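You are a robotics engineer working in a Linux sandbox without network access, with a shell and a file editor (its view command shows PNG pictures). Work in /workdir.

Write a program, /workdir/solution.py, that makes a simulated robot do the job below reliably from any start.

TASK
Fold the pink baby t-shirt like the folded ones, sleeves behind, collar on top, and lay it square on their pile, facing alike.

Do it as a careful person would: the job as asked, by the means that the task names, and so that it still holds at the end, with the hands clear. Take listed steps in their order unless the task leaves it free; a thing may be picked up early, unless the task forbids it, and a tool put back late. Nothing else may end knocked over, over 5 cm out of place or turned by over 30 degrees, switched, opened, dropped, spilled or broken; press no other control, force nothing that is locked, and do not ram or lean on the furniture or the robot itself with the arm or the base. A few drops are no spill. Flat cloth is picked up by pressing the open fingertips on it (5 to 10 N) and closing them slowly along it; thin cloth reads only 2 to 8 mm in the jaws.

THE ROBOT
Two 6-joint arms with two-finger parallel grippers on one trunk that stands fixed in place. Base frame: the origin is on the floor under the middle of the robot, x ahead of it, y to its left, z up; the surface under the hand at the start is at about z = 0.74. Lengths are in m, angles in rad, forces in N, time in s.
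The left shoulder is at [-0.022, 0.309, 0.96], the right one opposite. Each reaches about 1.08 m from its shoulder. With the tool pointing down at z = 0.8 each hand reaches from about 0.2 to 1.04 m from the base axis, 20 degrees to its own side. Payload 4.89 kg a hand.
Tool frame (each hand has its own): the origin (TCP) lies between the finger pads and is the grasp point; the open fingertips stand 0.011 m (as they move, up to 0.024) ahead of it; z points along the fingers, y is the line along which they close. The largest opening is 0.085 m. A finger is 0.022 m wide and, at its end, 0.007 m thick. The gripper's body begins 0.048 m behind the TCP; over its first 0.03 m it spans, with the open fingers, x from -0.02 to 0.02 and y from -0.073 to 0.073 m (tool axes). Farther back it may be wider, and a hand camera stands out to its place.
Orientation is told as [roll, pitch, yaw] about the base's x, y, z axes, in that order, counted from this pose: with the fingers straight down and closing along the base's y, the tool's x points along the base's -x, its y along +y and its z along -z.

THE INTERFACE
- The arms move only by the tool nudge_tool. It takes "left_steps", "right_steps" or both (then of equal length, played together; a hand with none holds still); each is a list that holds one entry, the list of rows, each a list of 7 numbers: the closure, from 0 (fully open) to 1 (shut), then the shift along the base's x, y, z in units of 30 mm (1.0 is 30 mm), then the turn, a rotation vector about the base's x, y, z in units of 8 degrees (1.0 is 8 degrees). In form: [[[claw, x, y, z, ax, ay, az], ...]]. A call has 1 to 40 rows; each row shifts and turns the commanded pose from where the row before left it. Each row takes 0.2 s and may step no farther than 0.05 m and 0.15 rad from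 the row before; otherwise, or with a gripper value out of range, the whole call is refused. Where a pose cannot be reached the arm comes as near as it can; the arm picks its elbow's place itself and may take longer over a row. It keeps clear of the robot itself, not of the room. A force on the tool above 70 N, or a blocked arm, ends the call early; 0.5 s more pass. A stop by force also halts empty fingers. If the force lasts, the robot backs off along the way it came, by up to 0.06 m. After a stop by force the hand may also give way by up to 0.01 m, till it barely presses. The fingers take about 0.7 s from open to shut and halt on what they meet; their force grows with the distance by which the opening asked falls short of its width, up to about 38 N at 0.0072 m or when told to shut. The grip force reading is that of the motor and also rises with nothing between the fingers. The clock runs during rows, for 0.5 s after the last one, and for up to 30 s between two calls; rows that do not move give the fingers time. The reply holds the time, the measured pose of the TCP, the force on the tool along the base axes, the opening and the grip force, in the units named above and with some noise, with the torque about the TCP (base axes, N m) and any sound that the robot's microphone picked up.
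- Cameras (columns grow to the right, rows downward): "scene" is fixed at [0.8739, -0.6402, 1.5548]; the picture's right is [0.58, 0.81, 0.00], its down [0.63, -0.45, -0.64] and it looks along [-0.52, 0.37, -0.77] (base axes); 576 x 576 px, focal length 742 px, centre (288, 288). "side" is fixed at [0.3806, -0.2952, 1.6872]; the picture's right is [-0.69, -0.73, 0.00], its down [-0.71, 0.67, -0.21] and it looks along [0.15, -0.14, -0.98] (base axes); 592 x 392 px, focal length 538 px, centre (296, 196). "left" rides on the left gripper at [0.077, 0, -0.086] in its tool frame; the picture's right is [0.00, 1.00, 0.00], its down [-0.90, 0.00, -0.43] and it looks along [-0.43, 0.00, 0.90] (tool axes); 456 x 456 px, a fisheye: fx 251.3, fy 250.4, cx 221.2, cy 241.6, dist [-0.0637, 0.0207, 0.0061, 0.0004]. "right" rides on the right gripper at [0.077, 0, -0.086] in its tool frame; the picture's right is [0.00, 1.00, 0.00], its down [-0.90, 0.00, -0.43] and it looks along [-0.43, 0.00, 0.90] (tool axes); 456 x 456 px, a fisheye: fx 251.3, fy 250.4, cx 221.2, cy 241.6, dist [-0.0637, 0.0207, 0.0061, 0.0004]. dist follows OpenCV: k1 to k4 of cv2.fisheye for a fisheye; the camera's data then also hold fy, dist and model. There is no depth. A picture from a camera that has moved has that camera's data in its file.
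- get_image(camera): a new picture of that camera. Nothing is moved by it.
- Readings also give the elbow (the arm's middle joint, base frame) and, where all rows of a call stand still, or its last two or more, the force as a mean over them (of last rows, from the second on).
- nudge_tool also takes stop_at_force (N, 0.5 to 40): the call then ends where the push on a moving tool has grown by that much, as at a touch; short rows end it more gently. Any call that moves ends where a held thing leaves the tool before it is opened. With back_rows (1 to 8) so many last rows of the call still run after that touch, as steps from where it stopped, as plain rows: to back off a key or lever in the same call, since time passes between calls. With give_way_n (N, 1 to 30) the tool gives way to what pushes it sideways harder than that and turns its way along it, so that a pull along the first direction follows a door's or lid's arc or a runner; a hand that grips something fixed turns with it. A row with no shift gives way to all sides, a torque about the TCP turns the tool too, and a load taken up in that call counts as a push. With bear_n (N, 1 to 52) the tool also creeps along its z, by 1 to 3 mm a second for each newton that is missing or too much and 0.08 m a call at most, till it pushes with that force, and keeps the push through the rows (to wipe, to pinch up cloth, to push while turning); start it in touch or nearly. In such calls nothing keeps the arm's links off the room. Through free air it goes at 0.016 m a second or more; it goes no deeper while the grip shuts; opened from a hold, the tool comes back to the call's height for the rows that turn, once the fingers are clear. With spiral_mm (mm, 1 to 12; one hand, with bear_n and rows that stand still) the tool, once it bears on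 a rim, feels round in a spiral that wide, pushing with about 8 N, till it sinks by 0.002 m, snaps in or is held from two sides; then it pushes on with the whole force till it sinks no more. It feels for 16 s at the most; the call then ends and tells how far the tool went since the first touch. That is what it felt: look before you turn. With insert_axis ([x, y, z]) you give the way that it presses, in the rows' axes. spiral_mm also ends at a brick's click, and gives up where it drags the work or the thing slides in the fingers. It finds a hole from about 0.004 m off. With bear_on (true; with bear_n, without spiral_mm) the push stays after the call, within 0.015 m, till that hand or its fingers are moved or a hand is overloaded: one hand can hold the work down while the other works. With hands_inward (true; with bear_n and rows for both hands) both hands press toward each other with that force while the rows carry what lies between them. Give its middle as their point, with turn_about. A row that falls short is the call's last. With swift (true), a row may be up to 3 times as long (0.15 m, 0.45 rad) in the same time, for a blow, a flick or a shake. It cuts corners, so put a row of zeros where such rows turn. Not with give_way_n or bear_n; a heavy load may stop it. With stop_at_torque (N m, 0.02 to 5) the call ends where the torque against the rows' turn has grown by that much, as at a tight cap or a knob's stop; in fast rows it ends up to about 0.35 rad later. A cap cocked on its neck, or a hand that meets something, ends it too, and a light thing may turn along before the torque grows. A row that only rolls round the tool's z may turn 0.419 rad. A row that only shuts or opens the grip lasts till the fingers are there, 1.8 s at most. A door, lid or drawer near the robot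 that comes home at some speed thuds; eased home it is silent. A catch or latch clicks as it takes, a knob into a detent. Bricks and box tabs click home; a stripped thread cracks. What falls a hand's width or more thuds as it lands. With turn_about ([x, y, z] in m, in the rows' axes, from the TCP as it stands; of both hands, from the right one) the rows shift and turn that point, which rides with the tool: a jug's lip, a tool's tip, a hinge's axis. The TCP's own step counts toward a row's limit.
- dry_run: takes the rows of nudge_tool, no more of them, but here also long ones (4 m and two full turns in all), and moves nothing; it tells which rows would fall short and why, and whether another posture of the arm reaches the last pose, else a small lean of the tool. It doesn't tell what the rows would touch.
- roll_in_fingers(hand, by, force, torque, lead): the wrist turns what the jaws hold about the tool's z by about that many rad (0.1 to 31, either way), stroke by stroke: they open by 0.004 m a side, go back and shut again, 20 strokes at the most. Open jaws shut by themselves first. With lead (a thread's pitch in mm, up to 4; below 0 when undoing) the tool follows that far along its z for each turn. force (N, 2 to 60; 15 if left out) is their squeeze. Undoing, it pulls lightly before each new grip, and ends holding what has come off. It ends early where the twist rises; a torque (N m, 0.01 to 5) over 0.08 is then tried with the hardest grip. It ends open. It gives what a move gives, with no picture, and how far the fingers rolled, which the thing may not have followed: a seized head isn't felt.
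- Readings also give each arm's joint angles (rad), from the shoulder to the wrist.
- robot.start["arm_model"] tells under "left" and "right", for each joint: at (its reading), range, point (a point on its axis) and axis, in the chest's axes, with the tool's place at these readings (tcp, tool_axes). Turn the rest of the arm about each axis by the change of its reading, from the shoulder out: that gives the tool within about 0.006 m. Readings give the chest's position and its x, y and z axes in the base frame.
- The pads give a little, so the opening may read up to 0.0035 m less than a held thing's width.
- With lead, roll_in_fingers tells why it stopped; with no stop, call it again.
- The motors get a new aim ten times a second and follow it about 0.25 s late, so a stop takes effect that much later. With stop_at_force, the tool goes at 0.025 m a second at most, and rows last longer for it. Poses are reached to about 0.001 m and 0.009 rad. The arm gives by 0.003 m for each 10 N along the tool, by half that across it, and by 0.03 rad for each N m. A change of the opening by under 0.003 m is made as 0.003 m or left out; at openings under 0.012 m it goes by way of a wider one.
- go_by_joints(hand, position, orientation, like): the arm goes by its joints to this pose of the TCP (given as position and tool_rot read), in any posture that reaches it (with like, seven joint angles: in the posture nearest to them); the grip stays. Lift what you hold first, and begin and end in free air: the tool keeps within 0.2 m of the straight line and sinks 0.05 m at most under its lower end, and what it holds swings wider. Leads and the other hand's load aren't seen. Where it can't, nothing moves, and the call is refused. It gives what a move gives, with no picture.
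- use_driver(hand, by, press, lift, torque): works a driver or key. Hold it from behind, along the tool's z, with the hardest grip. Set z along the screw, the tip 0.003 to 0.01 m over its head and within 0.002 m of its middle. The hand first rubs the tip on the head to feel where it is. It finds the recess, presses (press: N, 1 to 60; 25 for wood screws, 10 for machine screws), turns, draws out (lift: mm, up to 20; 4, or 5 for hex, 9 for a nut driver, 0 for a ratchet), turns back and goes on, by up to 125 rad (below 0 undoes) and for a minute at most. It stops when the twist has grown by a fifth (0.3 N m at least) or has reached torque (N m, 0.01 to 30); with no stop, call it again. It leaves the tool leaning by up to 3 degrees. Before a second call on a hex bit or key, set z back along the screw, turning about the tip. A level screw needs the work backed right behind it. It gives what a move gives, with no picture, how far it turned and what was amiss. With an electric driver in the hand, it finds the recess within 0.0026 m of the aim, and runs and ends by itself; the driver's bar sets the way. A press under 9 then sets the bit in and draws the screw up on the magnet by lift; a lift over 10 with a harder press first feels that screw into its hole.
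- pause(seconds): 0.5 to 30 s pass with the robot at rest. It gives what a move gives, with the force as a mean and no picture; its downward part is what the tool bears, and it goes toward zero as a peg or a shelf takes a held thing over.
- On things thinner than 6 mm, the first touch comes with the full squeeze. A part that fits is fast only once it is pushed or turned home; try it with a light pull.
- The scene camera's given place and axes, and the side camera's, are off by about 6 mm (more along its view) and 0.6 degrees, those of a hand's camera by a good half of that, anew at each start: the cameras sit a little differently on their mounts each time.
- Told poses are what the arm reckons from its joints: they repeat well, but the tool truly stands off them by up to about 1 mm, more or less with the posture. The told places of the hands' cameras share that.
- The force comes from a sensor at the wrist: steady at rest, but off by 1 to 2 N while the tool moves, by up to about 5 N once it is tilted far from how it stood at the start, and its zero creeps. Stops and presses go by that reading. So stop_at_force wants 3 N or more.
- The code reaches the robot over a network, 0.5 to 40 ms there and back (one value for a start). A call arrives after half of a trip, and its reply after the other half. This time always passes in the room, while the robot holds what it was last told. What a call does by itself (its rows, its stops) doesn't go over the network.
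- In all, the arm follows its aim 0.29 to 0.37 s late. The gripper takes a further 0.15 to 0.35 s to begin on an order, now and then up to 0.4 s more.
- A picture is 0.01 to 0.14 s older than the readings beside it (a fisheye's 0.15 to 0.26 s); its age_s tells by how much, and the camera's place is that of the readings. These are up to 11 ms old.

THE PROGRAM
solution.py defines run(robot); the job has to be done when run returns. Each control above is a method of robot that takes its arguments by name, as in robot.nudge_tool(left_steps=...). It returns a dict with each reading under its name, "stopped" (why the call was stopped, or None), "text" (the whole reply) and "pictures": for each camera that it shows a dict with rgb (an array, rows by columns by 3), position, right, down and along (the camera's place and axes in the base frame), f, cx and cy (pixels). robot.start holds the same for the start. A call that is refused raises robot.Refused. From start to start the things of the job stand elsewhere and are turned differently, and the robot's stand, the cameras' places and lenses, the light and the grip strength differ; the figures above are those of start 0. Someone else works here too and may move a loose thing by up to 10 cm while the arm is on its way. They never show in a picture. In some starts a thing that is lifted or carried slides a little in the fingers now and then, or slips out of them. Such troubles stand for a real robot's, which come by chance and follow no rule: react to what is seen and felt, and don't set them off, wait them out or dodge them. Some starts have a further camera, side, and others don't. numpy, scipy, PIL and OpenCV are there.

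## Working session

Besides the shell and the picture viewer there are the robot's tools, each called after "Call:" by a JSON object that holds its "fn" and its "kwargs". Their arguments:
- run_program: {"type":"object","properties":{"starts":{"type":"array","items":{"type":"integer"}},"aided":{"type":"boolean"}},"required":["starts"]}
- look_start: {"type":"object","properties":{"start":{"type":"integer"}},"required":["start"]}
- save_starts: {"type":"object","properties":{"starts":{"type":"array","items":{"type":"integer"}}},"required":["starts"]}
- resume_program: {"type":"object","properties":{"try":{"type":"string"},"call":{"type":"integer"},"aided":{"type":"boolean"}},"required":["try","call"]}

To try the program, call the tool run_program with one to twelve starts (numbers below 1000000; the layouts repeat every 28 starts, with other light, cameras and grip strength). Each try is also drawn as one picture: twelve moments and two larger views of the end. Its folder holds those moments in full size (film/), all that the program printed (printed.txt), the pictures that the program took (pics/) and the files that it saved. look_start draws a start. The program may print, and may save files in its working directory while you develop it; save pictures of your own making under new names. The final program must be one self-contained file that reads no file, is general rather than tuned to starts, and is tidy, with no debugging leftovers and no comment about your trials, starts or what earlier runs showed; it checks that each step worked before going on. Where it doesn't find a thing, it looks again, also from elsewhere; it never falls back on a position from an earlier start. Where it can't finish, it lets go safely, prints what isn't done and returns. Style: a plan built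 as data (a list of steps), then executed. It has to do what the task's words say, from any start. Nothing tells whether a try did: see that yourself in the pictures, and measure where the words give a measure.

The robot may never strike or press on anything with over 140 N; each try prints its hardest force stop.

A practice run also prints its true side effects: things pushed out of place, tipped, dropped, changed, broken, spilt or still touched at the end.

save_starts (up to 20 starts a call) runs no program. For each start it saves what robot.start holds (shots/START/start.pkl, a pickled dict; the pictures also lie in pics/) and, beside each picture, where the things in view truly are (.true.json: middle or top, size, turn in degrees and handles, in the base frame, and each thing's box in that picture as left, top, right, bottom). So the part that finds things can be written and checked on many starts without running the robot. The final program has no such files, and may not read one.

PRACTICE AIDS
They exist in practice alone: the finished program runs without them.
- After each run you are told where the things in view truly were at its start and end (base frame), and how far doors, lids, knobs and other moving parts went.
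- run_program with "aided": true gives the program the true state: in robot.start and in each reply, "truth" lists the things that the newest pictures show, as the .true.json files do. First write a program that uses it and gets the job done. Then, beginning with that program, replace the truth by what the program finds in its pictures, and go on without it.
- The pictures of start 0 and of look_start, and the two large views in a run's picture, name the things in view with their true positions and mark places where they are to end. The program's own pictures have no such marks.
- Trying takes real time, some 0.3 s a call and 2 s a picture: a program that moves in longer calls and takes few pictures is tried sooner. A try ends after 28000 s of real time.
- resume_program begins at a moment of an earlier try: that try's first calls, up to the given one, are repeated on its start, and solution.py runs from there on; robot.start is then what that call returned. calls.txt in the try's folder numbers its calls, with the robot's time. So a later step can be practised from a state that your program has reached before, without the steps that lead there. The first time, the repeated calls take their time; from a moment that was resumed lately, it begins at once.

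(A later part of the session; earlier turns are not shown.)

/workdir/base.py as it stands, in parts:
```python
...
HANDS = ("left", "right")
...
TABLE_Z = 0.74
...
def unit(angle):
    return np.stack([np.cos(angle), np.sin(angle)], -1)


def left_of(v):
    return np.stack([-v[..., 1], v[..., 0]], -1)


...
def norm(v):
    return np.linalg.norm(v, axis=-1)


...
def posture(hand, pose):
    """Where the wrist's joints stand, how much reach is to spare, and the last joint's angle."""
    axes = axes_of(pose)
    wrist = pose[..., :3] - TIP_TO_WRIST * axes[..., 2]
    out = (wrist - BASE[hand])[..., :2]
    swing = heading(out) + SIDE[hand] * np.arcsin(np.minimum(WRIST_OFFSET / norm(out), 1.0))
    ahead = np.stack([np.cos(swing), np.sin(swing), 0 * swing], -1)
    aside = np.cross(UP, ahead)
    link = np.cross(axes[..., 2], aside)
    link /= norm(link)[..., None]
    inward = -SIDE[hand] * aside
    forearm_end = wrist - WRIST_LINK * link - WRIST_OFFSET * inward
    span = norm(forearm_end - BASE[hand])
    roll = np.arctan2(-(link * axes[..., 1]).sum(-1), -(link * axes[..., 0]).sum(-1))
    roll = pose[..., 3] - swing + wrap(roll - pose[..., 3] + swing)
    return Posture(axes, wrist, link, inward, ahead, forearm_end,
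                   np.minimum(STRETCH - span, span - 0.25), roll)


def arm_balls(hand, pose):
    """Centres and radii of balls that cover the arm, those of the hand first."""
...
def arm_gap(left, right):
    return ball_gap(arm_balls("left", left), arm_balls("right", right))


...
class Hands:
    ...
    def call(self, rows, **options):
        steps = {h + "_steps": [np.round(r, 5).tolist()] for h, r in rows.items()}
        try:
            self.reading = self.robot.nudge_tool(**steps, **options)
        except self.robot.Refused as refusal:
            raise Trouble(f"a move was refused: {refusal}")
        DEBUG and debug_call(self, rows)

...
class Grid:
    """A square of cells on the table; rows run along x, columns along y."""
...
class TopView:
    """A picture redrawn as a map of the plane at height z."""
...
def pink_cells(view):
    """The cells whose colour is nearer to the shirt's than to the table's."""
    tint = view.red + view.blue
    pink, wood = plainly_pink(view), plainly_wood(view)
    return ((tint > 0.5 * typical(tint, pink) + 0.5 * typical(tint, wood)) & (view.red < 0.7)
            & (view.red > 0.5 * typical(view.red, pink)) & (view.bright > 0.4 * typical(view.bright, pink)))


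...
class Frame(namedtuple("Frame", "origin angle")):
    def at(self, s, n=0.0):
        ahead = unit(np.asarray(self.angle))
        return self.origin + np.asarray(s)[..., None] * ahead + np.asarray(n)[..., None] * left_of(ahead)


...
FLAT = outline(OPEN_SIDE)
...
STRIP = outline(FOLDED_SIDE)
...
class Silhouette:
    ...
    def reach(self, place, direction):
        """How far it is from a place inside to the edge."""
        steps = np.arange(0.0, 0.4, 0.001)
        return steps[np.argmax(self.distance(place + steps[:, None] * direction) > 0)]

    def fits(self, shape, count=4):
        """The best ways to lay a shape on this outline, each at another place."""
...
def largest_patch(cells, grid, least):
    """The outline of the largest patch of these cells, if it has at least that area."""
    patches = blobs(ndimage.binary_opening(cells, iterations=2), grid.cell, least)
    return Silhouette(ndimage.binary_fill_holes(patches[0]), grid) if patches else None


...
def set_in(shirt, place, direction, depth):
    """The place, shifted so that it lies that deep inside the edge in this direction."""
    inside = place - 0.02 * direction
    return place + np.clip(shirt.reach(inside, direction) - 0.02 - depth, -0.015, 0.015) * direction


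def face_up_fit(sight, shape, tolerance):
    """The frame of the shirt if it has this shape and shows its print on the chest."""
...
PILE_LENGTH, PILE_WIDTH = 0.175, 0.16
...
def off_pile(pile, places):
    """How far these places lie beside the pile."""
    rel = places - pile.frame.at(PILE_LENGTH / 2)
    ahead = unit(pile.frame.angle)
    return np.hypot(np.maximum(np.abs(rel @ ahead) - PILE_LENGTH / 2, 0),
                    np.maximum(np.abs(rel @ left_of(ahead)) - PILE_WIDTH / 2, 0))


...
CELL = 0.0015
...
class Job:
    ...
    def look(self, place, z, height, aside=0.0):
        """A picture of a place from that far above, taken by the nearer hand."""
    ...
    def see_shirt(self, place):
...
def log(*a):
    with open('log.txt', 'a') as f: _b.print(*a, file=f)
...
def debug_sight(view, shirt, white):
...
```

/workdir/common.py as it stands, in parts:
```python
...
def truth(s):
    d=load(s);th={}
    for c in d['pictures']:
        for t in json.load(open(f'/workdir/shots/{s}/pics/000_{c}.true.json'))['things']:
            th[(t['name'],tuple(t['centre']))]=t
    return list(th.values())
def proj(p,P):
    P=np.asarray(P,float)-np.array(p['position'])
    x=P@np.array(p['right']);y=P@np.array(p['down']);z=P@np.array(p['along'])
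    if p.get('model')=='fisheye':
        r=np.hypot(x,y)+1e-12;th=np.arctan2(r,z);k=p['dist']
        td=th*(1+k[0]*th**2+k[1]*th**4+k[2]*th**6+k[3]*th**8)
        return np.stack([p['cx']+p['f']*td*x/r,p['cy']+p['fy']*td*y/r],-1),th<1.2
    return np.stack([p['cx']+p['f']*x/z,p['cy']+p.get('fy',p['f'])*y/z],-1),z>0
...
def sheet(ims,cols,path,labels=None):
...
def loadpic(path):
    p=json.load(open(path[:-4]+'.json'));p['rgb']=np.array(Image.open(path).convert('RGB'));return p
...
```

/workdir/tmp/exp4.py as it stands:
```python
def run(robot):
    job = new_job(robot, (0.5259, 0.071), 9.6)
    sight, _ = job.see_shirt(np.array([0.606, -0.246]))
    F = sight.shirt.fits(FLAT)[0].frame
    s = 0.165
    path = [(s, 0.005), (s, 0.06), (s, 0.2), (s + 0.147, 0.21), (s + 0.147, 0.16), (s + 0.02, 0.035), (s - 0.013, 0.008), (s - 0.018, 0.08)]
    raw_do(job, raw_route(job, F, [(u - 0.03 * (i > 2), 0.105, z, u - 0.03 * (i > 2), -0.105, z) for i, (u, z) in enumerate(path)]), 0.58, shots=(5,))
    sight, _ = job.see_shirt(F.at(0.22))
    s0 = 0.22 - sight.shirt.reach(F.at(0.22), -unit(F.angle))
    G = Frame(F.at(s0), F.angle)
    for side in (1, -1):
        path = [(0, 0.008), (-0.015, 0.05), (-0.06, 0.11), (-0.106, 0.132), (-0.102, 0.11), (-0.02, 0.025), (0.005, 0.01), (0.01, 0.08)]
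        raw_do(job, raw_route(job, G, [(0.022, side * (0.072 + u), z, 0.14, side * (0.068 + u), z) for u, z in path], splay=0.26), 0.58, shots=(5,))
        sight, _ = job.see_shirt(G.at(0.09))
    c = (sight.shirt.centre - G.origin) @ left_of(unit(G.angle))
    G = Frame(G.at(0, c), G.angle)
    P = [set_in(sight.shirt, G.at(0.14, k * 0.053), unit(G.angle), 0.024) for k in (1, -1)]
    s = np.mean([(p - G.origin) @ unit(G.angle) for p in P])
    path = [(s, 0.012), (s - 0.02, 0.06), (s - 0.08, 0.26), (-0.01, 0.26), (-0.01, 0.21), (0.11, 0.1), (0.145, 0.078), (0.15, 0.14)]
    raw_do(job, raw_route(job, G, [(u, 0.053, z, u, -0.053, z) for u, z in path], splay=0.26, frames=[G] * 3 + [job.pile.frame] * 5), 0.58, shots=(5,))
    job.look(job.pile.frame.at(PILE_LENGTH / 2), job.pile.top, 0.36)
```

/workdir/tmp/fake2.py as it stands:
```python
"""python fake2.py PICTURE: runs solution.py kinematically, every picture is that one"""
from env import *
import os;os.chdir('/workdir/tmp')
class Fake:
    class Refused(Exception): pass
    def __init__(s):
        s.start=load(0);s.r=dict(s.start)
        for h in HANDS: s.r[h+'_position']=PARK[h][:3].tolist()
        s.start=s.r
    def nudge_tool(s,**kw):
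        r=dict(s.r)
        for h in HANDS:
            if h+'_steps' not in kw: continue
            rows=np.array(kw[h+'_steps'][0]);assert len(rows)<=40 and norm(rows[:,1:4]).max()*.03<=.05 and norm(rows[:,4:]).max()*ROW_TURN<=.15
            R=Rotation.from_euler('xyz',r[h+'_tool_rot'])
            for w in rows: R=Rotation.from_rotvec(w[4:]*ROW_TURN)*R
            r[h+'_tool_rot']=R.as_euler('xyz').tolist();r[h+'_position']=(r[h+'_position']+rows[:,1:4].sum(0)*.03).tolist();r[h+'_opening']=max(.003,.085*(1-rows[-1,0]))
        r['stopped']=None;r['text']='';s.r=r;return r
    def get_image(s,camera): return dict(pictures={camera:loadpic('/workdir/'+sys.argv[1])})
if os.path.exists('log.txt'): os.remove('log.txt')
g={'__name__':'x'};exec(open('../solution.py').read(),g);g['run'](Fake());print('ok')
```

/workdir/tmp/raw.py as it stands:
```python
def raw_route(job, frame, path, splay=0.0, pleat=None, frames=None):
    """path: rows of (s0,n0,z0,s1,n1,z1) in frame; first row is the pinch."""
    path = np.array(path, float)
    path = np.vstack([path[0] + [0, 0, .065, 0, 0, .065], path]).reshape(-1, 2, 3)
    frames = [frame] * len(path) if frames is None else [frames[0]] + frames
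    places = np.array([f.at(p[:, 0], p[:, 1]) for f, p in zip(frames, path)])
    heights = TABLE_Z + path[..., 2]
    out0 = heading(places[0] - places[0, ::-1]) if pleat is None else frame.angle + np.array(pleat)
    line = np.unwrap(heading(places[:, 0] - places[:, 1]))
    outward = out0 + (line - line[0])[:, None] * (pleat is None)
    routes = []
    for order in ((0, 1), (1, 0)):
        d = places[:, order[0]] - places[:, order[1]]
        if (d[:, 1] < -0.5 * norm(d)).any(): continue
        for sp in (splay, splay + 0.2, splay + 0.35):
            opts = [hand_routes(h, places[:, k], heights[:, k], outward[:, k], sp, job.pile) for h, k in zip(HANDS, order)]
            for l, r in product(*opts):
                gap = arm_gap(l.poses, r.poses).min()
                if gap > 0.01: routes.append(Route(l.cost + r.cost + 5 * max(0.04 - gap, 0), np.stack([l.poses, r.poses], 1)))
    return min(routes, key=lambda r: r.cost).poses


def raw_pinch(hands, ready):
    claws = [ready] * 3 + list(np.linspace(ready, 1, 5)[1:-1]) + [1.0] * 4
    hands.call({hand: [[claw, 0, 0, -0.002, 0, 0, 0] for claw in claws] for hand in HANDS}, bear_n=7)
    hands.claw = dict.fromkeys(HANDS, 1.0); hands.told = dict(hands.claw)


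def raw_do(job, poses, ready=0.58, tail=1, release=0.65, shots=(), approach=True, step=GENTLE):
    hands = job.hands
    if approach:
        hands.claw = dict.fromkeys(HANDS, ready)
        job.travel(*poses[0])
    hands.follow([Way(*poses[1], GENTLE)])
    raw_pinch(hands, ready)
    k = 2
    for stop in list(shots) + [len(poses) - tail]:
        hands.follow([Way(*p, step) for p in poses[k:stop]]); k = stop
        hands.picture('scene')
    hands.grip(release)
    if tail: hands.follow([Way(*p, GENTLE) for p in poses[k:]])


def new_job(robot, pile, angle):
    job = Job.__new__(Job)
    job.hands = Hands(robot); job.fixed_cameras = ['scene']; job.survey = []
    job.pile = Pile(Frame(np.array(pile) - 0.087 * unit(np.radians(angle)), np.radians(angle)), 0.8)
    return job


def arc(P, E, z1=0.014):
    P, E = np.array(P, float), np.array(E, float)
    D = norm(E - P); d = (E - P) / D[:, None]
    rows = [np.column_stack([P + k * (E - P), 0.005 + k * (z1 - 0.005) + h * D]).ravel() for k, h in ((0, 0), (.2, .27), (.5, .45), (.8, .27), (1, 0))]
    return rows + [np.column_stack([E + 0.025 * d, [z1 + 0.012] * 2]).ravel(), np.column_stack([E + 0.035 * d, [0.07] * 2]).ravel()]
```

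```bash
cd /workdir; cat > sg.py <<'E'
import sys,glob
from common import *
ims=[]
sz=int(sys.argv[2]) if len(sys.argv)>2 else 360
for d in [d for r in eval('['+sys.argv[1]+']') for d in sorted(glob.glob(f'runs/{r:03d}_start*'))]:
    ims+=[cv2.resize(np.array(Image.open(f))[80:-80,80:-80],(sz,sz),interpolation=cv2.INTER_AREA) for f in sorted(glob.glob(d+'/sight*.png'))][1:]
sheet(ims,min(len(ims),1500//sz),'tmp/a.png')
E
python sg.py 19 480; grep -vE "^   call" runs/019_start6/log.txt | cut -c1-250; grep -E "call" runs/019_start6/log.txt | grep -o "o=[0-9.]*" | tr '\n' ' '
```

```text
SIGHT 1 centre [ 0.605 -0.246] area 0.0918 white 0.00174 hem 5.3 (0.518 -0.392 61) flat 6.3 (0.518 -0.392 61)
SIGHT 2 centre [ 0.612 -0.247] area 0.0826 white 0.00118 hem 22.2 (0.733 -0.153 -137) oL 28.5 (0.558 -0.418 62)
Fit(frame=Frame(origin=array([ 0.51144649, -0.39271015]), angle=np.float64(1.1190168411618728)), misfit=np.float64(0.04111003145426511)) Frame(origin=array([ 0.51761311, -0.39190369]), angle=np.float64(1.0561034893860208))
SIGHT 3 centre [ 0.562 -0.23 ] area 0.0501 white 0.00000 hem 29.7 (0.478 -0.243 -5) strip 25.5 (0.610 -0.078 -107)
Fit(frame=Frame(origin=array([ 0.61000068, -0.07834277]), angle=np.float64(-1.866939823737052)), misfit=np.float64(0.025484716843068588)) Frame(origin=array([ 0.51144649, -0.39271015]), angle=np.float64(1.1190168411618728))
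o=0.0851 o=0.0848 o=0.0238 o=0.0238 o=0.0238 o=0.0238 o=0.0 o=0.0023 o=0.0 o=0.0023 o=0.0261 o=0.0251 o=0.0261 o=0.0251 o=0.0851 o=0.0851 o=0.0238 o=0.0241 o=0.0238 o=0.0241 o=0.0033 o=0.002 o=0.0033 o=0.002 o=0.0261 o=0.0261 o=0.0261 o=0.0261 o=0.0848 o=0.0851 
```

View /workdir/tmp/a.png

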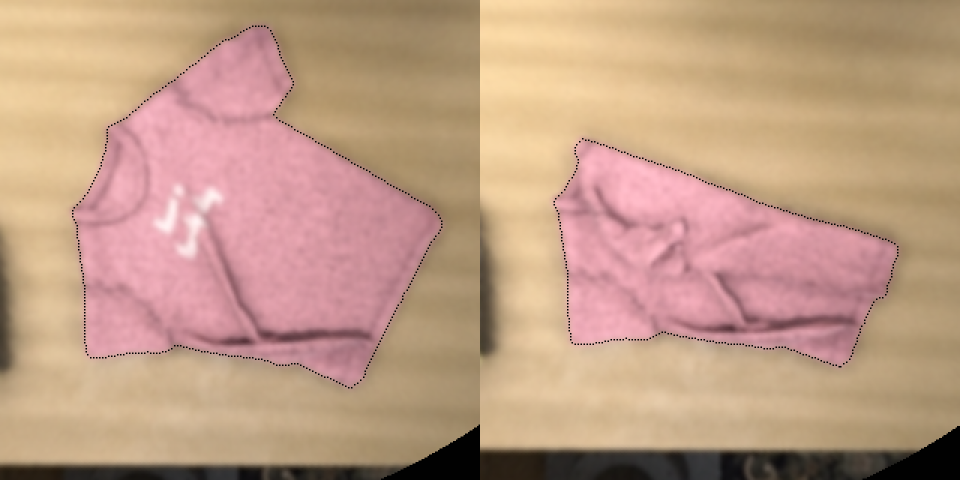

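```bash
cd /workdir; sed -i 's/    G = Frame(F.at(s0), F.angle)/    G = Frame(F.at(max(s0, 0.11)), F.angle)/' tmp/exp4.py; cat base.py tmp/raw.py tmp/exp4.py > solution.py; (cd tmp; python fake2.py runs/013_start6/pics/040_right.png 2>&1 | tail -3;  grep -c call log.txt)
```

```text
ok
33
```

Call:
{"fn": "resume_program", "kwargs": {"try": "013_start6", "call": 29}}

```text
start 6: the program ran to its end; ended at 174 s after 46 calls; force stops 0; side effects: none; picture: runs/020_start6/film.png
truly, at the start (base frame, m): pink baby t-shirt middle [0.664, -0.265, 0.76], its own corners (two of the hem, then the upper outer ends) [[0.606, -0.314, 0.741], [0.663, -0.343, 0.744], [0.724, -0.359, 0.741], [0.584, -0.198, 0.743]], the middle of its top edge [0.695, -0.273, 0.741], 28% lying open; folded baby t-shirt middle [0.528, 0.073, 0.79], turned -81.0 degrees; folded baby t-shirt middle [0.533, 0.071, 0.77], turned -80.0 degrees; folded baby t-shirt middle [0.537, 0.078, 0.75], turned -83.0 degrees
truly, at the end (base frame, m): pink baby t-shirt middle [0.499, 0.077, 0.79], its own corners (two of the hem, then the upper outer ends) [[0.525, 0.112, 0.806], [0.446, 0.037, 0.797], [0.521, -0.008, 0.788], [0.496, 0.143, 0.799]], the middle of its top edge [0.601, 0.086, 0.802], 42% lying open; folded baby t-shirt middle [0.53, 0.074, 0.79], turned -82.0 degrees; folded baby t-shirt middle [0.533, 0.071, 0.77], turned -80.0 degrees; folded baby t-shirt middle [0.537, 0.078, 0.75], turned -83.0 degrees
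truly, parts that move: white shipping carton back bottom flap turns from 90 (shut) to 0 (open) degrees: 0 at the start, 0 to 0 on the way, 0 at the end; white shipping carton back wall turns from 90 (shut) to 0 (open) degrees: 178 at the start, 178 to 178 on the way, 178 at the end; white shipping carton right bottom flap turns from 90 (shut) to 0 (open) degrees: -0 at the start, -0 to -0 on the way, -0 at the end; white shipping carton right wall turns from 90 (shut) to 0 (open) degrees: 2 at the start, 2 to 2 on the way, 2 at the end; white shipping carton back top flap turns from 90 (shut) to 0 (open) degrees: 0 at the start, 0 to 0 on the way, 0 at the end
```

```bash
cd /workdir; python sg.py 20 360; cp tmp/a.png tmp/b.png; python ends.py 20; python - <<'E'
from common import *
import glob
a=np.array(Image.open('tmp/b.png'));b=np.array(Image.open('tmp/a.png'))[:,:260]
ims=[a[:,i*360:i*360+360] for i in range(3)]+[cv2.resize(b,(360,360))]
for f in sorted(glob.glob('runs/020_start6/pics/*scene.png'))[-8:][::2]:
    p=loadpic(f);u=proj(p,[.6,-.15,.85])[0].astype(int)
    ims.append(np.pad(p['rgb'],((180,180),(180,180),(0,0)))[u[1]:u[1]+360,u[0]:u[0]+360])
sheet(ims,4,'tmp/a.png')
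E
grep -E "call" runs/020_start6/log.txt | grep -o "o=[0-9.]*" | grep "o=0.00" | tr '\n' ' '
```

```text
6 s -129 82 n -97 102 n@-.07 (-81, 98) @0 (-96, 101) @.04 (-91, 94)
o=0.0023 o=0.0076 o=0.0023 o=0.0036 o=0.0023 o=0.0036 o=0.0079 o=0.0083 o=0.0079 o=0.0053 o=0.0079 o=0.0053 o=0.0053 o=0.0043 o=0.0053 o=0.0043 o=0.0053 o=0.0043 o=0.0043 o=0.0043 o=0.0043 o=0.0043 o=0.0043 o=0.0043 
```

View /workdir/tmp/a.png

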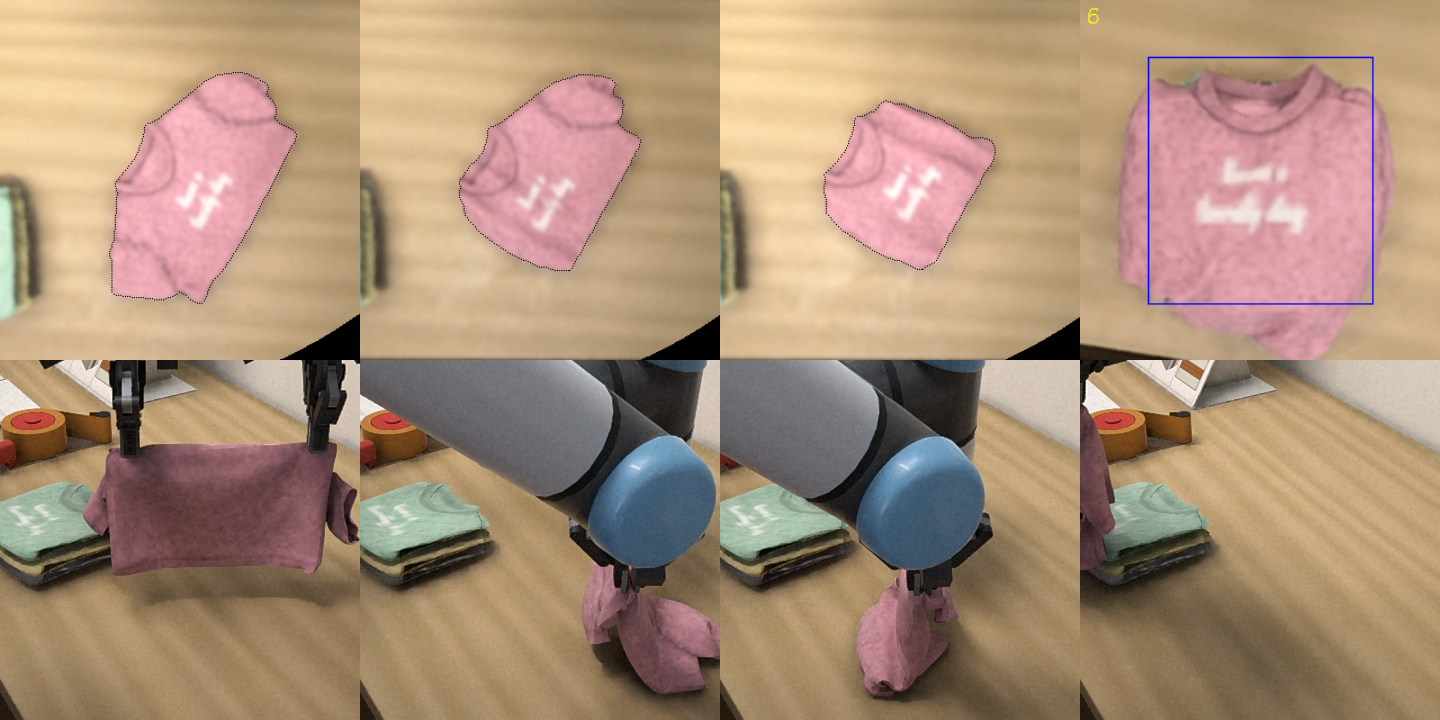

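```bash
cd /workdir; cat > tmp/exp5.py <<'E'


def run(robot):
    KEY = {118.9: (6, (0.5259, 0.071), 9.6), 129.4: (10, (0.724, 0.047), 38), 123.9: (12, (0.6148, -0.0982), -32.4)}
    start, pile, angle = KEY[round(robot.start['time_s'], 1)]
    job = new_job(robot, pile, angle)
    sight, _ = job.see_shirt({6: np.array([.601, -.233]), 10: np.array([.6, -.33]), 12: np.array([.632, -.352])}[start])
    F = face_up_fit(sight, STRIP, 0.02)
    s, n = 0.298, 0.052
    path = [(s, 0.005), (s - 0.01, 0.06), (s - 0.03, 0.2), (s + 0.02, 0.39), (0.17, 0.39), (0.165, 0.35), (0.02, 0.205), (0.03, 0.17), (0.105, 0.10), (0.135, 0.078), (0.14, 0.14)]
    poses = raw_route(job, F, [(u, n, z, u, -n, z) for u, z in path], splay=0.36, frames=[F] * 4 + [job.pile.frame] * 7)
    log('gap', arm_gap(poses[:, 0], poses[:, 1]), np.degrees(norm(poses[..., 4:])).astype(int).T)
    raw_do(job, poses, 0.58, shots=(6, 8))
    job.look(job.pile.frame.at(PILE_LENGTH / 2), job.pile.top, 0.36)
E
cat base.py tmp/raw.py tmp/exp5.py > solution.py; grep SIGHT runs/018_start10/log.txt; sed -i 's/        s.start=s.r$/        s.start=s.r;s.r["time_s"]=float(sys.argv[2]) if len(sys.argv)>2 else 0/' tmp/fake2.py; cd tmp; for a in "6/pics/071_left.png 118.9" "12/pics/075_right.png 123.9" "6/pics/074_right.png 118.9"; do python fake2.py runs/013_start$a 2>&1 | tail -1; grep -A2 gap log.txt; done; ls ../runs/018_start10/pics
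```

```text
SIGHT 1 centre [ 0.605 -0.333] area 0.0510 white 0.00213 strip 3.1 (0.605 -0.498 90)
AttributeError: 'NoneType' object has no attribute 'at'
ValueError: min() iterable argument is empty
ValueError: min() iterable argument is empty
078_left.json
078_left.png
080_left.json
080_left.png
082_right.json
082_right.png
085_left.json
085_left.png
086_right.json
086_right.png
```

```bash
cd /workdir; cp tmp/raw.py tmp/rawd.py; python - <<'E'
s=open('tmp/rawd.py').read()
s=s.replace("                if gap > 0.01:","                log('opt',order,sp,(1000*arm_gap(l.poses, r.poses)).astype(int))\n                if gap > 0.01:")
s=s.replace("            for l, r in product","            log('n',[len(o) for o in opts])\n            for l, r in product")
open('tmp/rawd.py','w').write(s)
E
cat base.py tmp/rawd.py tmp/exp5.py > solution.py; cd tmp; for a in "13_start12/pics/075_right.png 123.9" "13_start6/pics/074_right.png 118.9" "18_start10/pics/082_right.png 129.4"; do python fake2.py runs/0$a 2>&1 | tail -1; grep -v call log.txt | head -12; done
```

```text
ValueError: min() iterable argument is empty
SIGHT 1 centre [ 0.632 -0.352] area 0.0529 white 0.00152 strip 4.8 (0.472 -0.307 -16)
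n [0, 2]
n [0, 2]
n [0, 2]
ValueError: min() iterable argument is empty
SIGHT 1 centre [ 0.601 -0.233] area 0.0510 white 0.00158 strip 5.9 (0.519 -0.379 61)
n [0, 2]
n [0, 2]
n [0, 2]
ok
SIGHT 1 centre [ 0.605 -0.333] area 0.0511 white 0.00213 strip 3.3 (0.605 -0.498 90)
n [1, 1]
opt (0, 1) 0.36 [36 36 36 36 36 46 42 36 36 36 36 36]
n [1, 1]
opt (0, 1) 0.56 [59 88 63  6  5 90 92 90 90 90 90 89]
n [1, 1]
opt (0, 1) 0.71 [ 27  58  33 -42 -18 101 102 103 103 103 102 102]
gap [0.036 0.036 0.036 0.036 0.036 0.047 0.043 0.036 0.036 0.036 0.036 0.036] [[20 20 20 20 20 20 20 20 20 20 20 20]
 [20 20 20 20 20 29 26 20 20 20 20 20]]
```

```bash
cd /workdir; cat >> tmp/rawd.py <<'E'
_ic = is_clear
def is_clear(hand, poses, pile):
    ok = _ic(hand, poses, pile)
    if not ok and len(poses) < 14:
        st=posture(hand,poses);c,rad=arm_balls(hand,poses);g=np.full(c.shape[:-1],TABLE_Z);g[off_pile(pile,c[...,:2])<rad+.01]=pile.top
        log(hand,'spare',(st.spare*1000).astype(int),'roll %.1f %.1f'%(st.roll.min(),st.roll.max()),'gnd',((c[...,2]-rad-g).min(-1)*1000).astype(int))
    return ok
E
cat base.py tmp/rawd.py tmp/exp5.py > solution.py; cd tmp; for a in "13_start12/pics/075_right.png 123.9" "13_start6/pics/074_right.png 118.9" ; do python fake2.py runs/0$a 2>&1 | tail -1; grep -v call log.txt | head -4; done
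```

```text
ValueError: min() iterable argument is empty
SIGHT 1 centre [ 0.632 -0.352] area 0.0529 white 0.00152 strip 4.8 (0.472 -0.307 -16)
left spare [-82 -78  15  22  14  21  21 193 196 142 116  98] roll -1.8 -1.0 gnd [ 78  13  63 157 157 157 157 153 118  48  26  88]
left spare [-82 -78  15  22  14  21  21 193 196 142 116  98] roll 1.4 2.1 gnd [ 78  13  63 157 157 157 157 153 118  48  26  88]
n [0, 2]
ValueError: min() iterable argument is empty
SIGHT 1 centre [ 0.601 -0.233] area 0.0510 white 0.00158 strip 5.9 (0.519 -0.379 61)
left spare [243 247 242 206 132 207 237 132 121 151 171 194] roll -1.3 0.1 gnd [ 57  -7  47 157 157 157 157 153 118  48  26  88]
left spare [243 247 242 206 132 207 237 132 121 151 171 194] roll 1.9 3.2 gnd [ 78  13  68 157 157 157 157 153 118  48  26  88]
n [0, 2]
```

```bash
cd /workdir; sed -i 's/splay=0.36, frames/splay=0.36 if start == 10 else 0.24, frames/' tmp/exp5.py; cat base.py tmp/raw.py tmp/exp5.py > solution.py; cd tmp; for a in "13_start6/pics/074_right.png 118.9" ; do python fake2.py runs/0$a 2>&1 | tail -1; grep -v call log.txt | head -4; done
```

```text
ok
SIGHT 1 centre [ 0.601 -0.233] area 0.0510 white 0.00158 strip 5.9 (0.519 -0.379 61)
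gap [0.037 0.037 0.037 0.037 0.037 0.037 0.037 0.037 0.037 0.037 0.037 0.037] [[13 13 13 13 13 13 13 13 13 13 13 13]
 [13 13 13 13 13 13 13 13 13 13 13 13]]
```

Call:
{"fn": "resume_program", "kwargs": {"try": "013_start10", "call": 57}}

```text
start 10: the program ran to its end; ended at 165 s after 15 calls; force stops 0; side effects: none; picture: runs/021_start10/film.png
truly, at the start (base frame, m): pink baby t-shirt middle [0.658, -0.231, 0.76], its own corners (two of the hem, then the upper outer ends) [[0.603, -0.283, 0.741], [0.662, -0.308, 0.744], [0.724, -0.321, 0.741], [0.574, -0.169, 0.743]], the middle of its top edge [0.69, -0.237, 0.741], 27% lying open; folded baby t-shirt middle [0.724, 0.047, 0.79], turned -52.0 degrees; folded baby t-shirt middle [0.729, 0.04, 0.77], turned -51.0 degrees; folded baby t-shirt middle [0.729, 0.048, 0.75], turned -53.0 degrees; red tape gun middle [0.689, 0.314, 0.769], turned 10.0 degrees
truly, at the end (base frame, m): pink baby t-shirt middle [0.717, 0.059, 0.814], its own corners (two of the hem, then the upper outer ends) [[0.703, 0.128, 0.765], [0.807, 0.02, 0.802], [0.702, 0.041, 0.805], [0.674, 0.066, 0.806]], the middle of its top edge [0.747, 0.071, 0.809], 29% lying open; folded baby t-shirt middle [0.725, 0.047, 0.79], turned -52.0 degrees; folded baby t-shirt middle [0.729, 0.04, 0.77], turned -51.0 degrees; folded baby t-shirt middle [0.729, 0.048, 0.75], turned -53.0 degrees; red tape gun middle [0.689, 0.314, 0.769], turned 10.0 degrees
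truly, parts that move: white shipping carton right bottom flap turns from 90 (shut) to 0 (open) degrees: -0 at the start, -0 to -0 on the way, -0 at the end; white shipping carton back bottom flap turns from 90 (shut) to 0 (open) degrees: 0 at the start, 0 to 0 on the way, 0 at the end; white shipping carton right wall turns from 90 (shut) to 0 (open) degrees: 2 at the start, 2 to 2 on the way, 2 at the end; white shipping carton back wall turns from 90 (shut) to 0 (open) degrees: 178 at the start, 178 to 178 on the way, 178 at the end; white shipping carton right top flap turns from 90 (shut) to 0 (open) degrees: -0 at the start, -0 to -0 on the way, -0 at the end; white shipping carton back top flap turns from 90 (shut) to 0 (open) degrees: 0 at the start, 0 to 0 on the way, 0 at the end
```

Call:
{"fn": "resume_program", "kwargs": {"try": "013_start6", "call": 55}}

```text
start 6: the program ran to its end; ended at 154 s after 15 calls; force stops 0; side effects: none; picture: runs/022_start6/film.png
truly, at the start (base frame, m): pink baby t-shirt middle [0.664, -0.265, 0.76], its own corners (two of the hem, then the upper outer ends) [[0.606, -0.314, 0.741], [0.663, -0.343, 0.744], [0.724, -0.359, 0.741], [0.584, -0.198, 0.743]], the middle of its top edge [0.695, -0.273, 0.741], 28% lying open; folded baby t-shirt middle [0.528, 0.073, 0.79], turned -81.0 degrees; folded baby t-shirt middle [0.533, 0.071, 0.77], turned -80.0 degrees; folded baby t-shirt middle [0.537, 0.078, 0.75], turned -83.0 degrees
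truly, at the end (base frame, m): pink baby t-shirt middle [0.525, 0.068, 0.812], its own corners (two of the hem, then the upper outer ends) [[0.592, 0.159, 0.794], [0.588, -0.002, 0.786], [0.502, 0.025, 0.809], [0.511, 0.046, 0.805]], the middle of its top edge [0.577, 0.085, 0.808], 32% lying open; folded baby t-shirt middle [0.528, 0.073, 0.79], turned -81.0 degrees; folded baby t-shirt middle [0.533, 0.071, 0.77], turned -80.0 degrees; folded baby t-shirt middle [0.537, 0.078, 0.75], turned -83.0 degrees
truly, parts that move: white shipping carton right bottom flap turns from 90 (shut) to 0 (open) degrees: -0 at the start, -0 to -0 on the way, -0 at the end; white shipping carton back bottom flap turns from 90 (shut) to 0 (open) degrees: 0 at the start, 0 to 0 on the way, 0 at the end; white shipping carton right wall turns from 90 (shut) to 0 (open) degrees: 2 at the start, 2 to 2 on the way, 2 at the end; white shipping carton back wall turns from 90 (shut) to 0 (open) degrees: 178 at the start, 178 to 178 on the way, 178 at the end; white shipping carton right top flap turns from 90 (shut) to 0 (open) degrees: -0 at the start, -0 to -0 on the way, -0 at the end; white shipping carton back top flap turns from 90 (shut) to 0 (open) degrees: 0 at the start, 0 to 0 on the way, 0 at the end
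```

```bash
cd /workdir; cat > sc.py <<'E'
import sys,glob,subprocess
from common import *
runs=sys.argv[1];k=int(sys.argv[2]);H=110
ims=[]
for r in eval('['+runs+']'):
  for d in sorted(glob.glob(f'runs/{r:03d}_start*')):
    s=int(d.split('start')[1]);T=[t for t in truth(s%28) if 'folded' in t['name']];c=T[0]['centre'][:2] if T else [.914,.274]
    subprocess.run(['python','ends.py',str(r)]);ims.append(cv2.resize(np.array(Image.open('tmp/a.png'))[:,:260],(330,330)))
    for f in sorted(glob.glob(d+'/pics/*scene.png'))[-k:]:
        p=loadpic(f);u=np.clip(proj(p,[*c,.88])[0].astype(int),H,576-H)
        ims.append(cv2.resize(p['rgb'][u[1]-H:u[1]+H,u[0]-H:u[0]+H],(330,330),interpolation=cv2.INTER_CUBIC))
sheet(ims,k+1,'tmp/a.png')
E
python sc.py 21,22 3
```

```text
10 s -64 89 n -91 113 n@-.07 None @0 (-87, 113) @.04 (-86, 100)
6 s -85 76 n -119 105 n@-.07 (-90, 85) @0 (-97, 96) @.04 (-88, 105)
```

View /workdir/tmp/a.png

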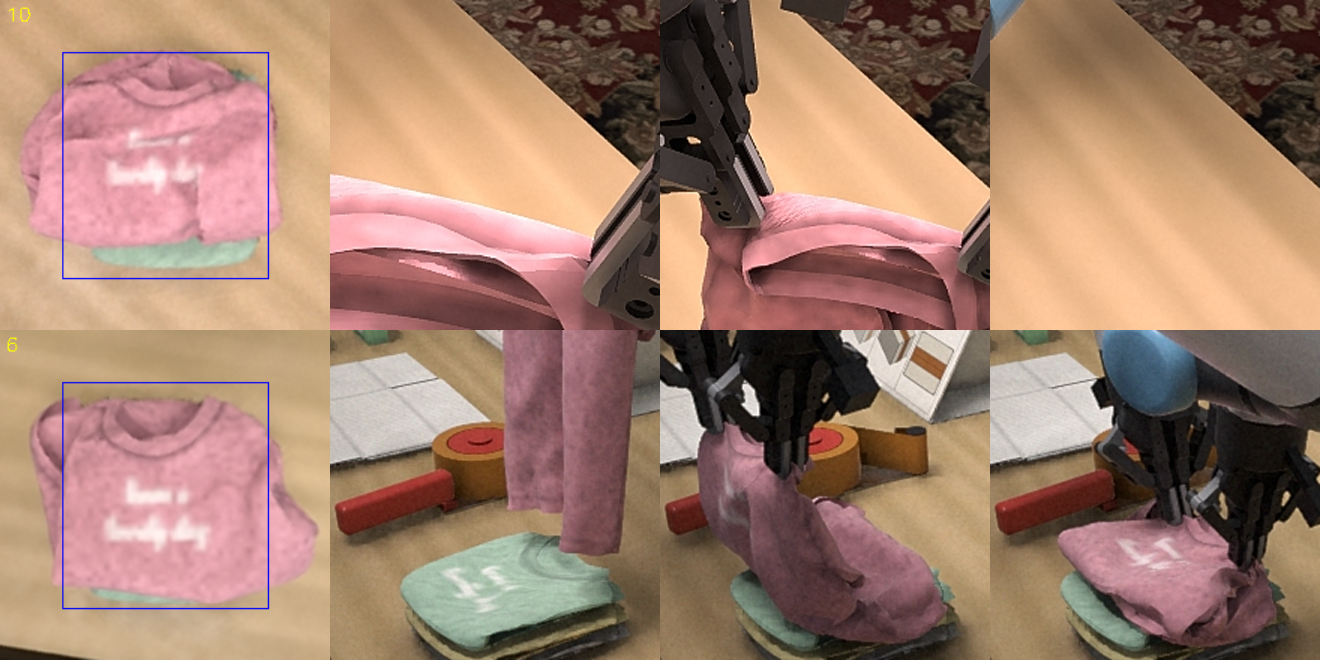

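```bash
cd /workdir; python - <<'E'
s=open('tmp/raw.py').read()
s=s.replace("""    claws = [ready] * 3 + list(np.linspace(ready, 1, 5)[1:-1]) + [1.0] * 4
    hands.call({hand: [[claw, 0, 0, -0.002, 0, 0, 0] for claw in claws] for hand in HANDS}, bear_n=7)""",
"""    claws = {h: [r] * 3 + list(np.linspace(r, 1, 5)[1:-1]) + [1.0] * 4 for h, r in zip(HANDS, np.broadcast_to(ready, 2).tolist())}
    hands.call({hand: [[claw, 0, 0, -0.002, 0, 0, 0] for claw in claws[hand]] for hand in HANDS}, bear_n=7)""")
s=s.replace("hands.claw = dict.fromkeys(HANDS, ready)","hands.claw = dict(zip(HANDS, np.broadcast_to(ready, 2).tolist()))")
open('tmp/raw.py','w').write(s)
E
cat > tmp/exp3.py <<'E'


def run(robot):
    job = new_job(robot, (0.528, 0.073), 10)
    sight, _ = job.see_shirt(np.array([0.606, -0.246]))
    F = sight.shirt.fits(FLAT)[0].frame
    for side in (1, -1):
        P = np.array([(0.018, 0.126), (0.232, 0.172)])
        p = set_in(sight.shirt, F.at(0.018, side * 0.115), side * left_of(unit(F.angle)), 0.006)
        P[0, 1] = abs((p - F.origin) @ left_of(unit(F.angle)))
        E = P * [1, -1] + [0, 2 * 0.074 + 0.02]
        poses = raw_route(job, F, arc(P * [1, side], E * [1, side]), pleat=(np.pi, 0 if side > 0 else -1.5))
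        raw_do(job, poses, (0.58, 0.7), tail=2, release=0.65)
        sight, _ = job.see_shirt(F.at(0.17))
    c = np.mean([k * sight.shirt.reach(F.at(0.04), k * left_of(unit(F.angle))) for k in (1, -1)])
    log('centre', c)
    F = Frame(F.at(0, np.clip(c, -.015, .015)), F.angle)
    P = np.array([(0.014, 0.052), (0.014, -0.052)]); E = P * [0, 1] + [0.305, 0]
    rows = arc(P, E, 0.016)[:-2]
    raw_do(job, raw_route(job, F, rows + [rows[-1]], splay=0.26)[:-1], 0.62, tail=0, release=0.52)
    s = 0.305
    path = [(s, 0.012), (s - 0.02, 0.06), (s - 0.10, 0.2), (s - 0.05, 0.2), (s - 0.05, 0.15), (s - 0.17, 0.04), (s - 0.205, 0.018), (s - 0.225, 0.03), (s - 0.235, 0.08)]
    poses = raw_route(job, F, [(u, 0.052, z, u, -0.052, z) for u, z in path], splay=0.26)
    poses[:, :, 3:] = job.hands.poses()[:, 3:]
    raw_do(job, poses, 0.52, tail=2, shots=(6,), approach=False)
    job.see_shirt(F.at(s - 0.13))
E
cat > tmp/exp6.py <<'E'


def run(robot):
    job = new_job(robot, (0.5259, 0.071), 9.6)
    sight, _ = job.see_shirt(np.array([0.606, -0.246]))
    F = sight.shirt.fits(FLAT)[0].frame
    s, G, T = 0.165, job.pile.frame, 0.06
    path = [(s, 0.005, 0), (s, 0.06, 0), (s, 0.28, 0), (0.16, 0.28, -.012), (0.16, 0.22, -.012), (0.03, 0.095, -.012), (-0.003, 0.068, -.012), (-0.008, 0.14, -.012)]
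    raw_do(job, raw_route(job, F, [(u, 0.105 + c, z, u, -0.105 + c, z) for u, z, c in path], frames=[F] * 3 + [G] * 5), 0.58, shots=(5,))
    def see():
        pic = job.look(G.at(0.087), 0.8, 0.36)
        view = TopView(pic, Grid(G.at(0.087), 0.36, CELL), 0.805)
        shirt = largest_patch(ndimage.binary_closing(pink_cells(view), iterations=3), view.grid, 0.012)
        shirt and debug_sight(view, shirt, shirt.mask)
    see()
    for side, n0, n1 in ((1, 0.058, 0.085), (-1, 0.06, 0.078)):
        path = [(n0, 0.006), (n0 - 0.015, 0.05), (n0 - 0.06, 0.11), (n0 - 0.106, 0.132), (n0 - 0.102, 0.11), (n1 - 0.025, 0.028), (n1, 0.012), (n1 + 0.005, 0.08)]
        raw_do(job, raw_route(job, G, [(0.024, side * u, z + T, 0.14, side * u, z + T) for u, z in path], splay=0.26), 0.58, shots=(5,))
        see()
E
for e in 6 3; do cat base.py tmp/raw.py tmp/exp$e.py > solution.py; (cd tmp; python fake2.py runs/013_start6/pics/040_right.png 2>&1 | tail -3;  grep -c call log.txt); done
```

```text
ok
25
  File "<string>", line 1002, in run
  File "<string>", line 955, in raw_route
ValueError: min() iterable argument is empty
1
```

```bash
cd /workdir; python - <<'E'
s=open('tmp/raw.py').read()
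s=s.replace("                if gap > 0.01:","                log('opt',order,sp,(1000*arm_gap(l.poses, r.poses)).astype(int))\n                if gap > 0.01:")
s+=open('tmp/rawd.py').read().split("def arc")[1].split("return rows + ")[1].split("\n",1)[1]
open('tmp/rawd.py','w').write(s)
E
cat base.py tmp/rawd.py tmp/exp3.py > solution.py; (cd tmp; python fake2.py runs/013_start6/pics/040_right.png 2>&1 | tail -1;  tail -8 log.txt | cut -c1-200)
```

```text
ValueError: min() iterable argument is empty
SIGHT 1 centre [ 0.606 -0.246] area 0.0918 white 0.00156 hem 5.1 (0.518 -0.391 61) flat 6.9 (0.518 -0.392 61)
right spare [ 23   3  21  44  60  68  91 111] roll 1.1 1.2 gnd [80 15 38 56 44 24 36 80]
right spare [ 23   3  21  44  60  68  91 111] roll -2.0 -1.9 gnd [80 15 38 56 44 24 36 80]
right spare [-15 -36 -17   8  25  35  59  80] roll 1.3 1.4 gnd [79 14 38 55 43 23 35 79]
right spare [-15 -36 -17   8  25  35  59  80] roll -1.9 -1.8 gnd [79 14 38 55 43 23 35 79]
left spare [268 276 236 179 131 101  75  61] roll -1.5 -1.5 gnd [58 -6 43 96 67 22 34 78]
right spare [-43 -63 -43 -16   2  13  38  59] roll 1.4 1.5 gnd [78 13 37 54 42 22 34 78]
right spare [-43 -63 -43 -16   2  13  38  59] roll -1.7 -1.7 gnd [78 13 37 54 42 22 34 78]
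```

```bash
cd /workdir; for e in 3; do cat base.py tmp/raw.py tmp/exp$e.py | sed 's/span - 0.25)/span - 0.22)/' > solution.py; (cd tmp; python fake2.py runs/013_start6/pics/040_right.png 2>&1 | tail -3;  grep -c call log.txt); done
```

```text
ok
27
```

Call:
{"fn": "resume_program", "kwargs": {"try": "013_start6", "call": 29}}

```text
start 6: the program ran to its end; ended at 157 s after 36 calls; force stops 0; side effects: none; picture: runs/023_start6/film.png
truly, at the start (base frame, m): pink baby t-shirt middle [0.664, -0.265, 0.76], its own corners (two of the hem, then the upper outer ends) [[0.606, -0.314, 0.741], [0.663, -0.343, 0.744], [0.724, -0.359, 0.741], [0.584, -0.198, 0.743]], the middle of its top edge [0.695, -0.273, 0.741], 28% lying open; folded baby t-shirt middle [0.528, 0.073, 0.79], turned -81.0 degrees; folded baby t-shirt middle [0.533, 0.071, 0.77], turned -80.0 degrees; folded baby t-shirt middle [0.537, 0.078, 0.75], turned -83.0 degrees
truly, at the end (base frame, m): pink baby t-shirt middle [0.585, -0.206, 0.753], its own corners (two of the hem, then the upper outer ends) [[0.528, -0.304, 0.759], [0.596, -0.342, 0.75], [0.634, -0.184, 0.75], [0.595, -0.134, 0.761]], the middle of its top edge [0.639, -0.084, 0.742], 38% lying open; red tape gun middle [0.589, 0.364, 0.769], turned 10.0 degrees; white shipping carton right bottom flap middle [0.488, 0.57, 0.744], turned to -0.0 degrees (shut 90.0, open 0.0); white shipping carton back bottom flap middle [0.484, 0.6, 0.75], turned to 0.0 degrees (shut 90.0, open 0.0); white shipping carton right wall middle [0.57, 0.57, 0.744], turned to 2.0 degrees (shut 90.0, open 0.0); white shipping carton back wall middle [0.57, 0.6, 0.75], turned to 178.0 degrees (shut 90.0, open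 0.0); white shipping carton back top flap middle [0.655, 0.6, 0.75], turned to 0.0 degrees (shut 90.0, open 0.0); folded baby t-shirt middle [0.528, 0.073, 0.79], turned -81.0 degrees
truly, parts that move: white shipping carton back bottom flap turns from 90 (shut) to 0 (open) degrees: 0 at the start, 0 to 0 on the way, 0 at the end; white shipping carton back wall turns from 90 (shut) to 0 (open) degrees: 178 at the start, 178 to 178 on the way, 178 at the end; white shipping carton right bottom flap turns from 90 (shut) to 0 (open) degrees: -0 at the start, -0 to -0 on the way, -0 at the end; white shipping carton right wall turns from 90 (shut) to 0 (open) degrees: 2 at the start, 2 to 2 on the way, 2 at the end; white shipping carton back top flap turns from 90 (shut) to 0 (open) degrees: 0 at the start, 0 to 0 on the way, 0 at the end
```

```bash
cd /workdir; cat base.py tmp/raw.py tmp/exp6.py > solution.py
```

```text
(no output)
```

Call:
{"fn": "resume_program", "kwargs": {"try": "013_start6", "call": 29}}

```text
start 6: the program ran to its end; ended at 152 s after 35 calls; force stops 0; side effects: none; picture: runs/024_start6/film.png
truly, at the start (base frame, m): pink baby t-shirt middle [0.664, -0.265, 0.76], its own corners (two of the hem, then the upper outer ends) [[0.606, -0.314, 0.741], [0.663, -0.343, 0.744], [0.724, -0.359, 0.741], [0.584, -0.198, 0.743]], the middle of its top edge [0.695, -0.273, 0.741], 28% lying open; folded baby t-shirt middle [0.528, 0.073, 0.79], turned -81.0 degrees; folded baby t-shirt middle [0.533, 0.071, 0.77], turned -80.0 degrees; folded baby t-shirt middle [0.537, 0.078, 0.75], turned -83.0 degrees
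truly, at the end (base frame, m): pink baby t-shirt middle [0.483, 0.053, 0.815], its own corners (two of the hem, then the upper outer ends) [[0.467, 0.105, 0.802], [0.462, -0.018, 0.788], [0.478, 0.012, 0.805], [0.509, 0.071, 0.805]], the middle of its top edge [0.579, 0.072, 0.802], 27% lying open; folded baby t-shirt middle [0.529, 0.073, 0.79], turned -81.0 degrees; folded baby t-shirt middle [0.533, 0.071, 0.77], turned -80.0 degrees; folded baby t-shirt middle [0.537, 0.078, 0.75], turned -83.0 degrees
truly, parts that move: white shipping carton back bottom flap turns from 90 (shut) to 0 (open) degrees: 0 at the start, 0 to 0 on the way, 0 at the end; white shipping carton back wall turns from 90 (shut) to 0 (open) degrees: 178 at the start, 178 to 178 on the way, 178 at the end; white shipping carton right bottom flap turns from 90 (shut) to 0 (open) degrees: -0 at the start, -0 to -0 on the way, -0 at the end; white shipping carton right wall turns from 90 (shut) to 0 (open) degrees: 2 at the start, 2 to 2 on the way, 2 at the end; white shipping carton back top flap turns from 90 (shut) to 0 (open) degrees: 0 at the start, 0 to 0 on the way, 0 at the end; white shipping carton right top flap turns from 90 (shut) to 0 (open) degrees: -0 at the start, -0 to -0 on the way, -0 at the end
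```

```bash
cd /workdir; python - <<'E'
from common import *
import glob
ims=[]
for r,k in ((23,90),(24,130)):
    row=[cv2.resize(np.array(Image.open(f))[k:-k,k:-k],(330,330)) for f in sorted(glob.glob(f'runs/0{r}_start6/sight*.png'))[1:]]
    ims+=row+[np.zeros((330,330,3),'u1')]*(4-len(row))
for f in sorted(glob.glob('runs/023_start6/pics/*scene.png'))[-4:]:
    p=loadpic(f);u=proj(p,[.6,-.2,.80])[0].astype(int)
    ims.append(np.pad(p['rgb'],((165,165),(165,165),(0,0)))[u[1]:u[1]+330,u[0]:u[0]+330])
sheet(ims,4,'tmp/a.png')
E
for r in 23 24; do grep -E "call" runs/0${r}_start6/log.txt | grep -o "o=[0-9.]*" | grep -E "o=0.0(0|$)" | tr '\n' ' '; echo; done; grep -v call runs/023_start6/log.txt | cut -c1-150
```

```text
o=0.0013 o=0.0023 o=0.0013 o=0.0023 o=0.0036 o=0.0023 o=0.0036 o=0.0023 o=0.0033 o=0.0023 o=0.0026 o=0.0023 o=0.0026 o=0.0033 o=0.0026 o=0.0026 o=0.0026 o=0.0026 
o=0.0026 o=0.0073 o=0.0023 o=0.0036 o=0.0023 o=0.0036 o=0.0033 o=0.0033 o=0.0033 o=0.0033 o=0.0033 o=0.0033 o=0.0 o=0.0036 o=0.0 o=0.0036 o=0.0 o=0.0036 
SIGHT 1 centre [ 0.605 -0.246] area 0.0918 white 0.00176 hem 5.2 (0.518 -0.392 61) flat 6.4 (0.518 -0.392 61)
SIGHT 2 centre [ 0.622 -0.258] area 0.0735 white 0.00053 hem 12.3 (0.726 -0.149 -135) flat 25.8 (0.724 -0.138 -128) oL 22.6 (0.676 -0.105 -122) oR 5.6
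SIGHT 3 centre [ 0.575 -0.237] area 0.0479 white 0.00000 strip 11.7 (0.521 -0.389 70)
centre 0.0030000000000000027
SIGHT 4 centre [ 0.588 -0.204] area 0.0357 white 0.00000 hem 10.9 (0.656 -0.224 166)
```

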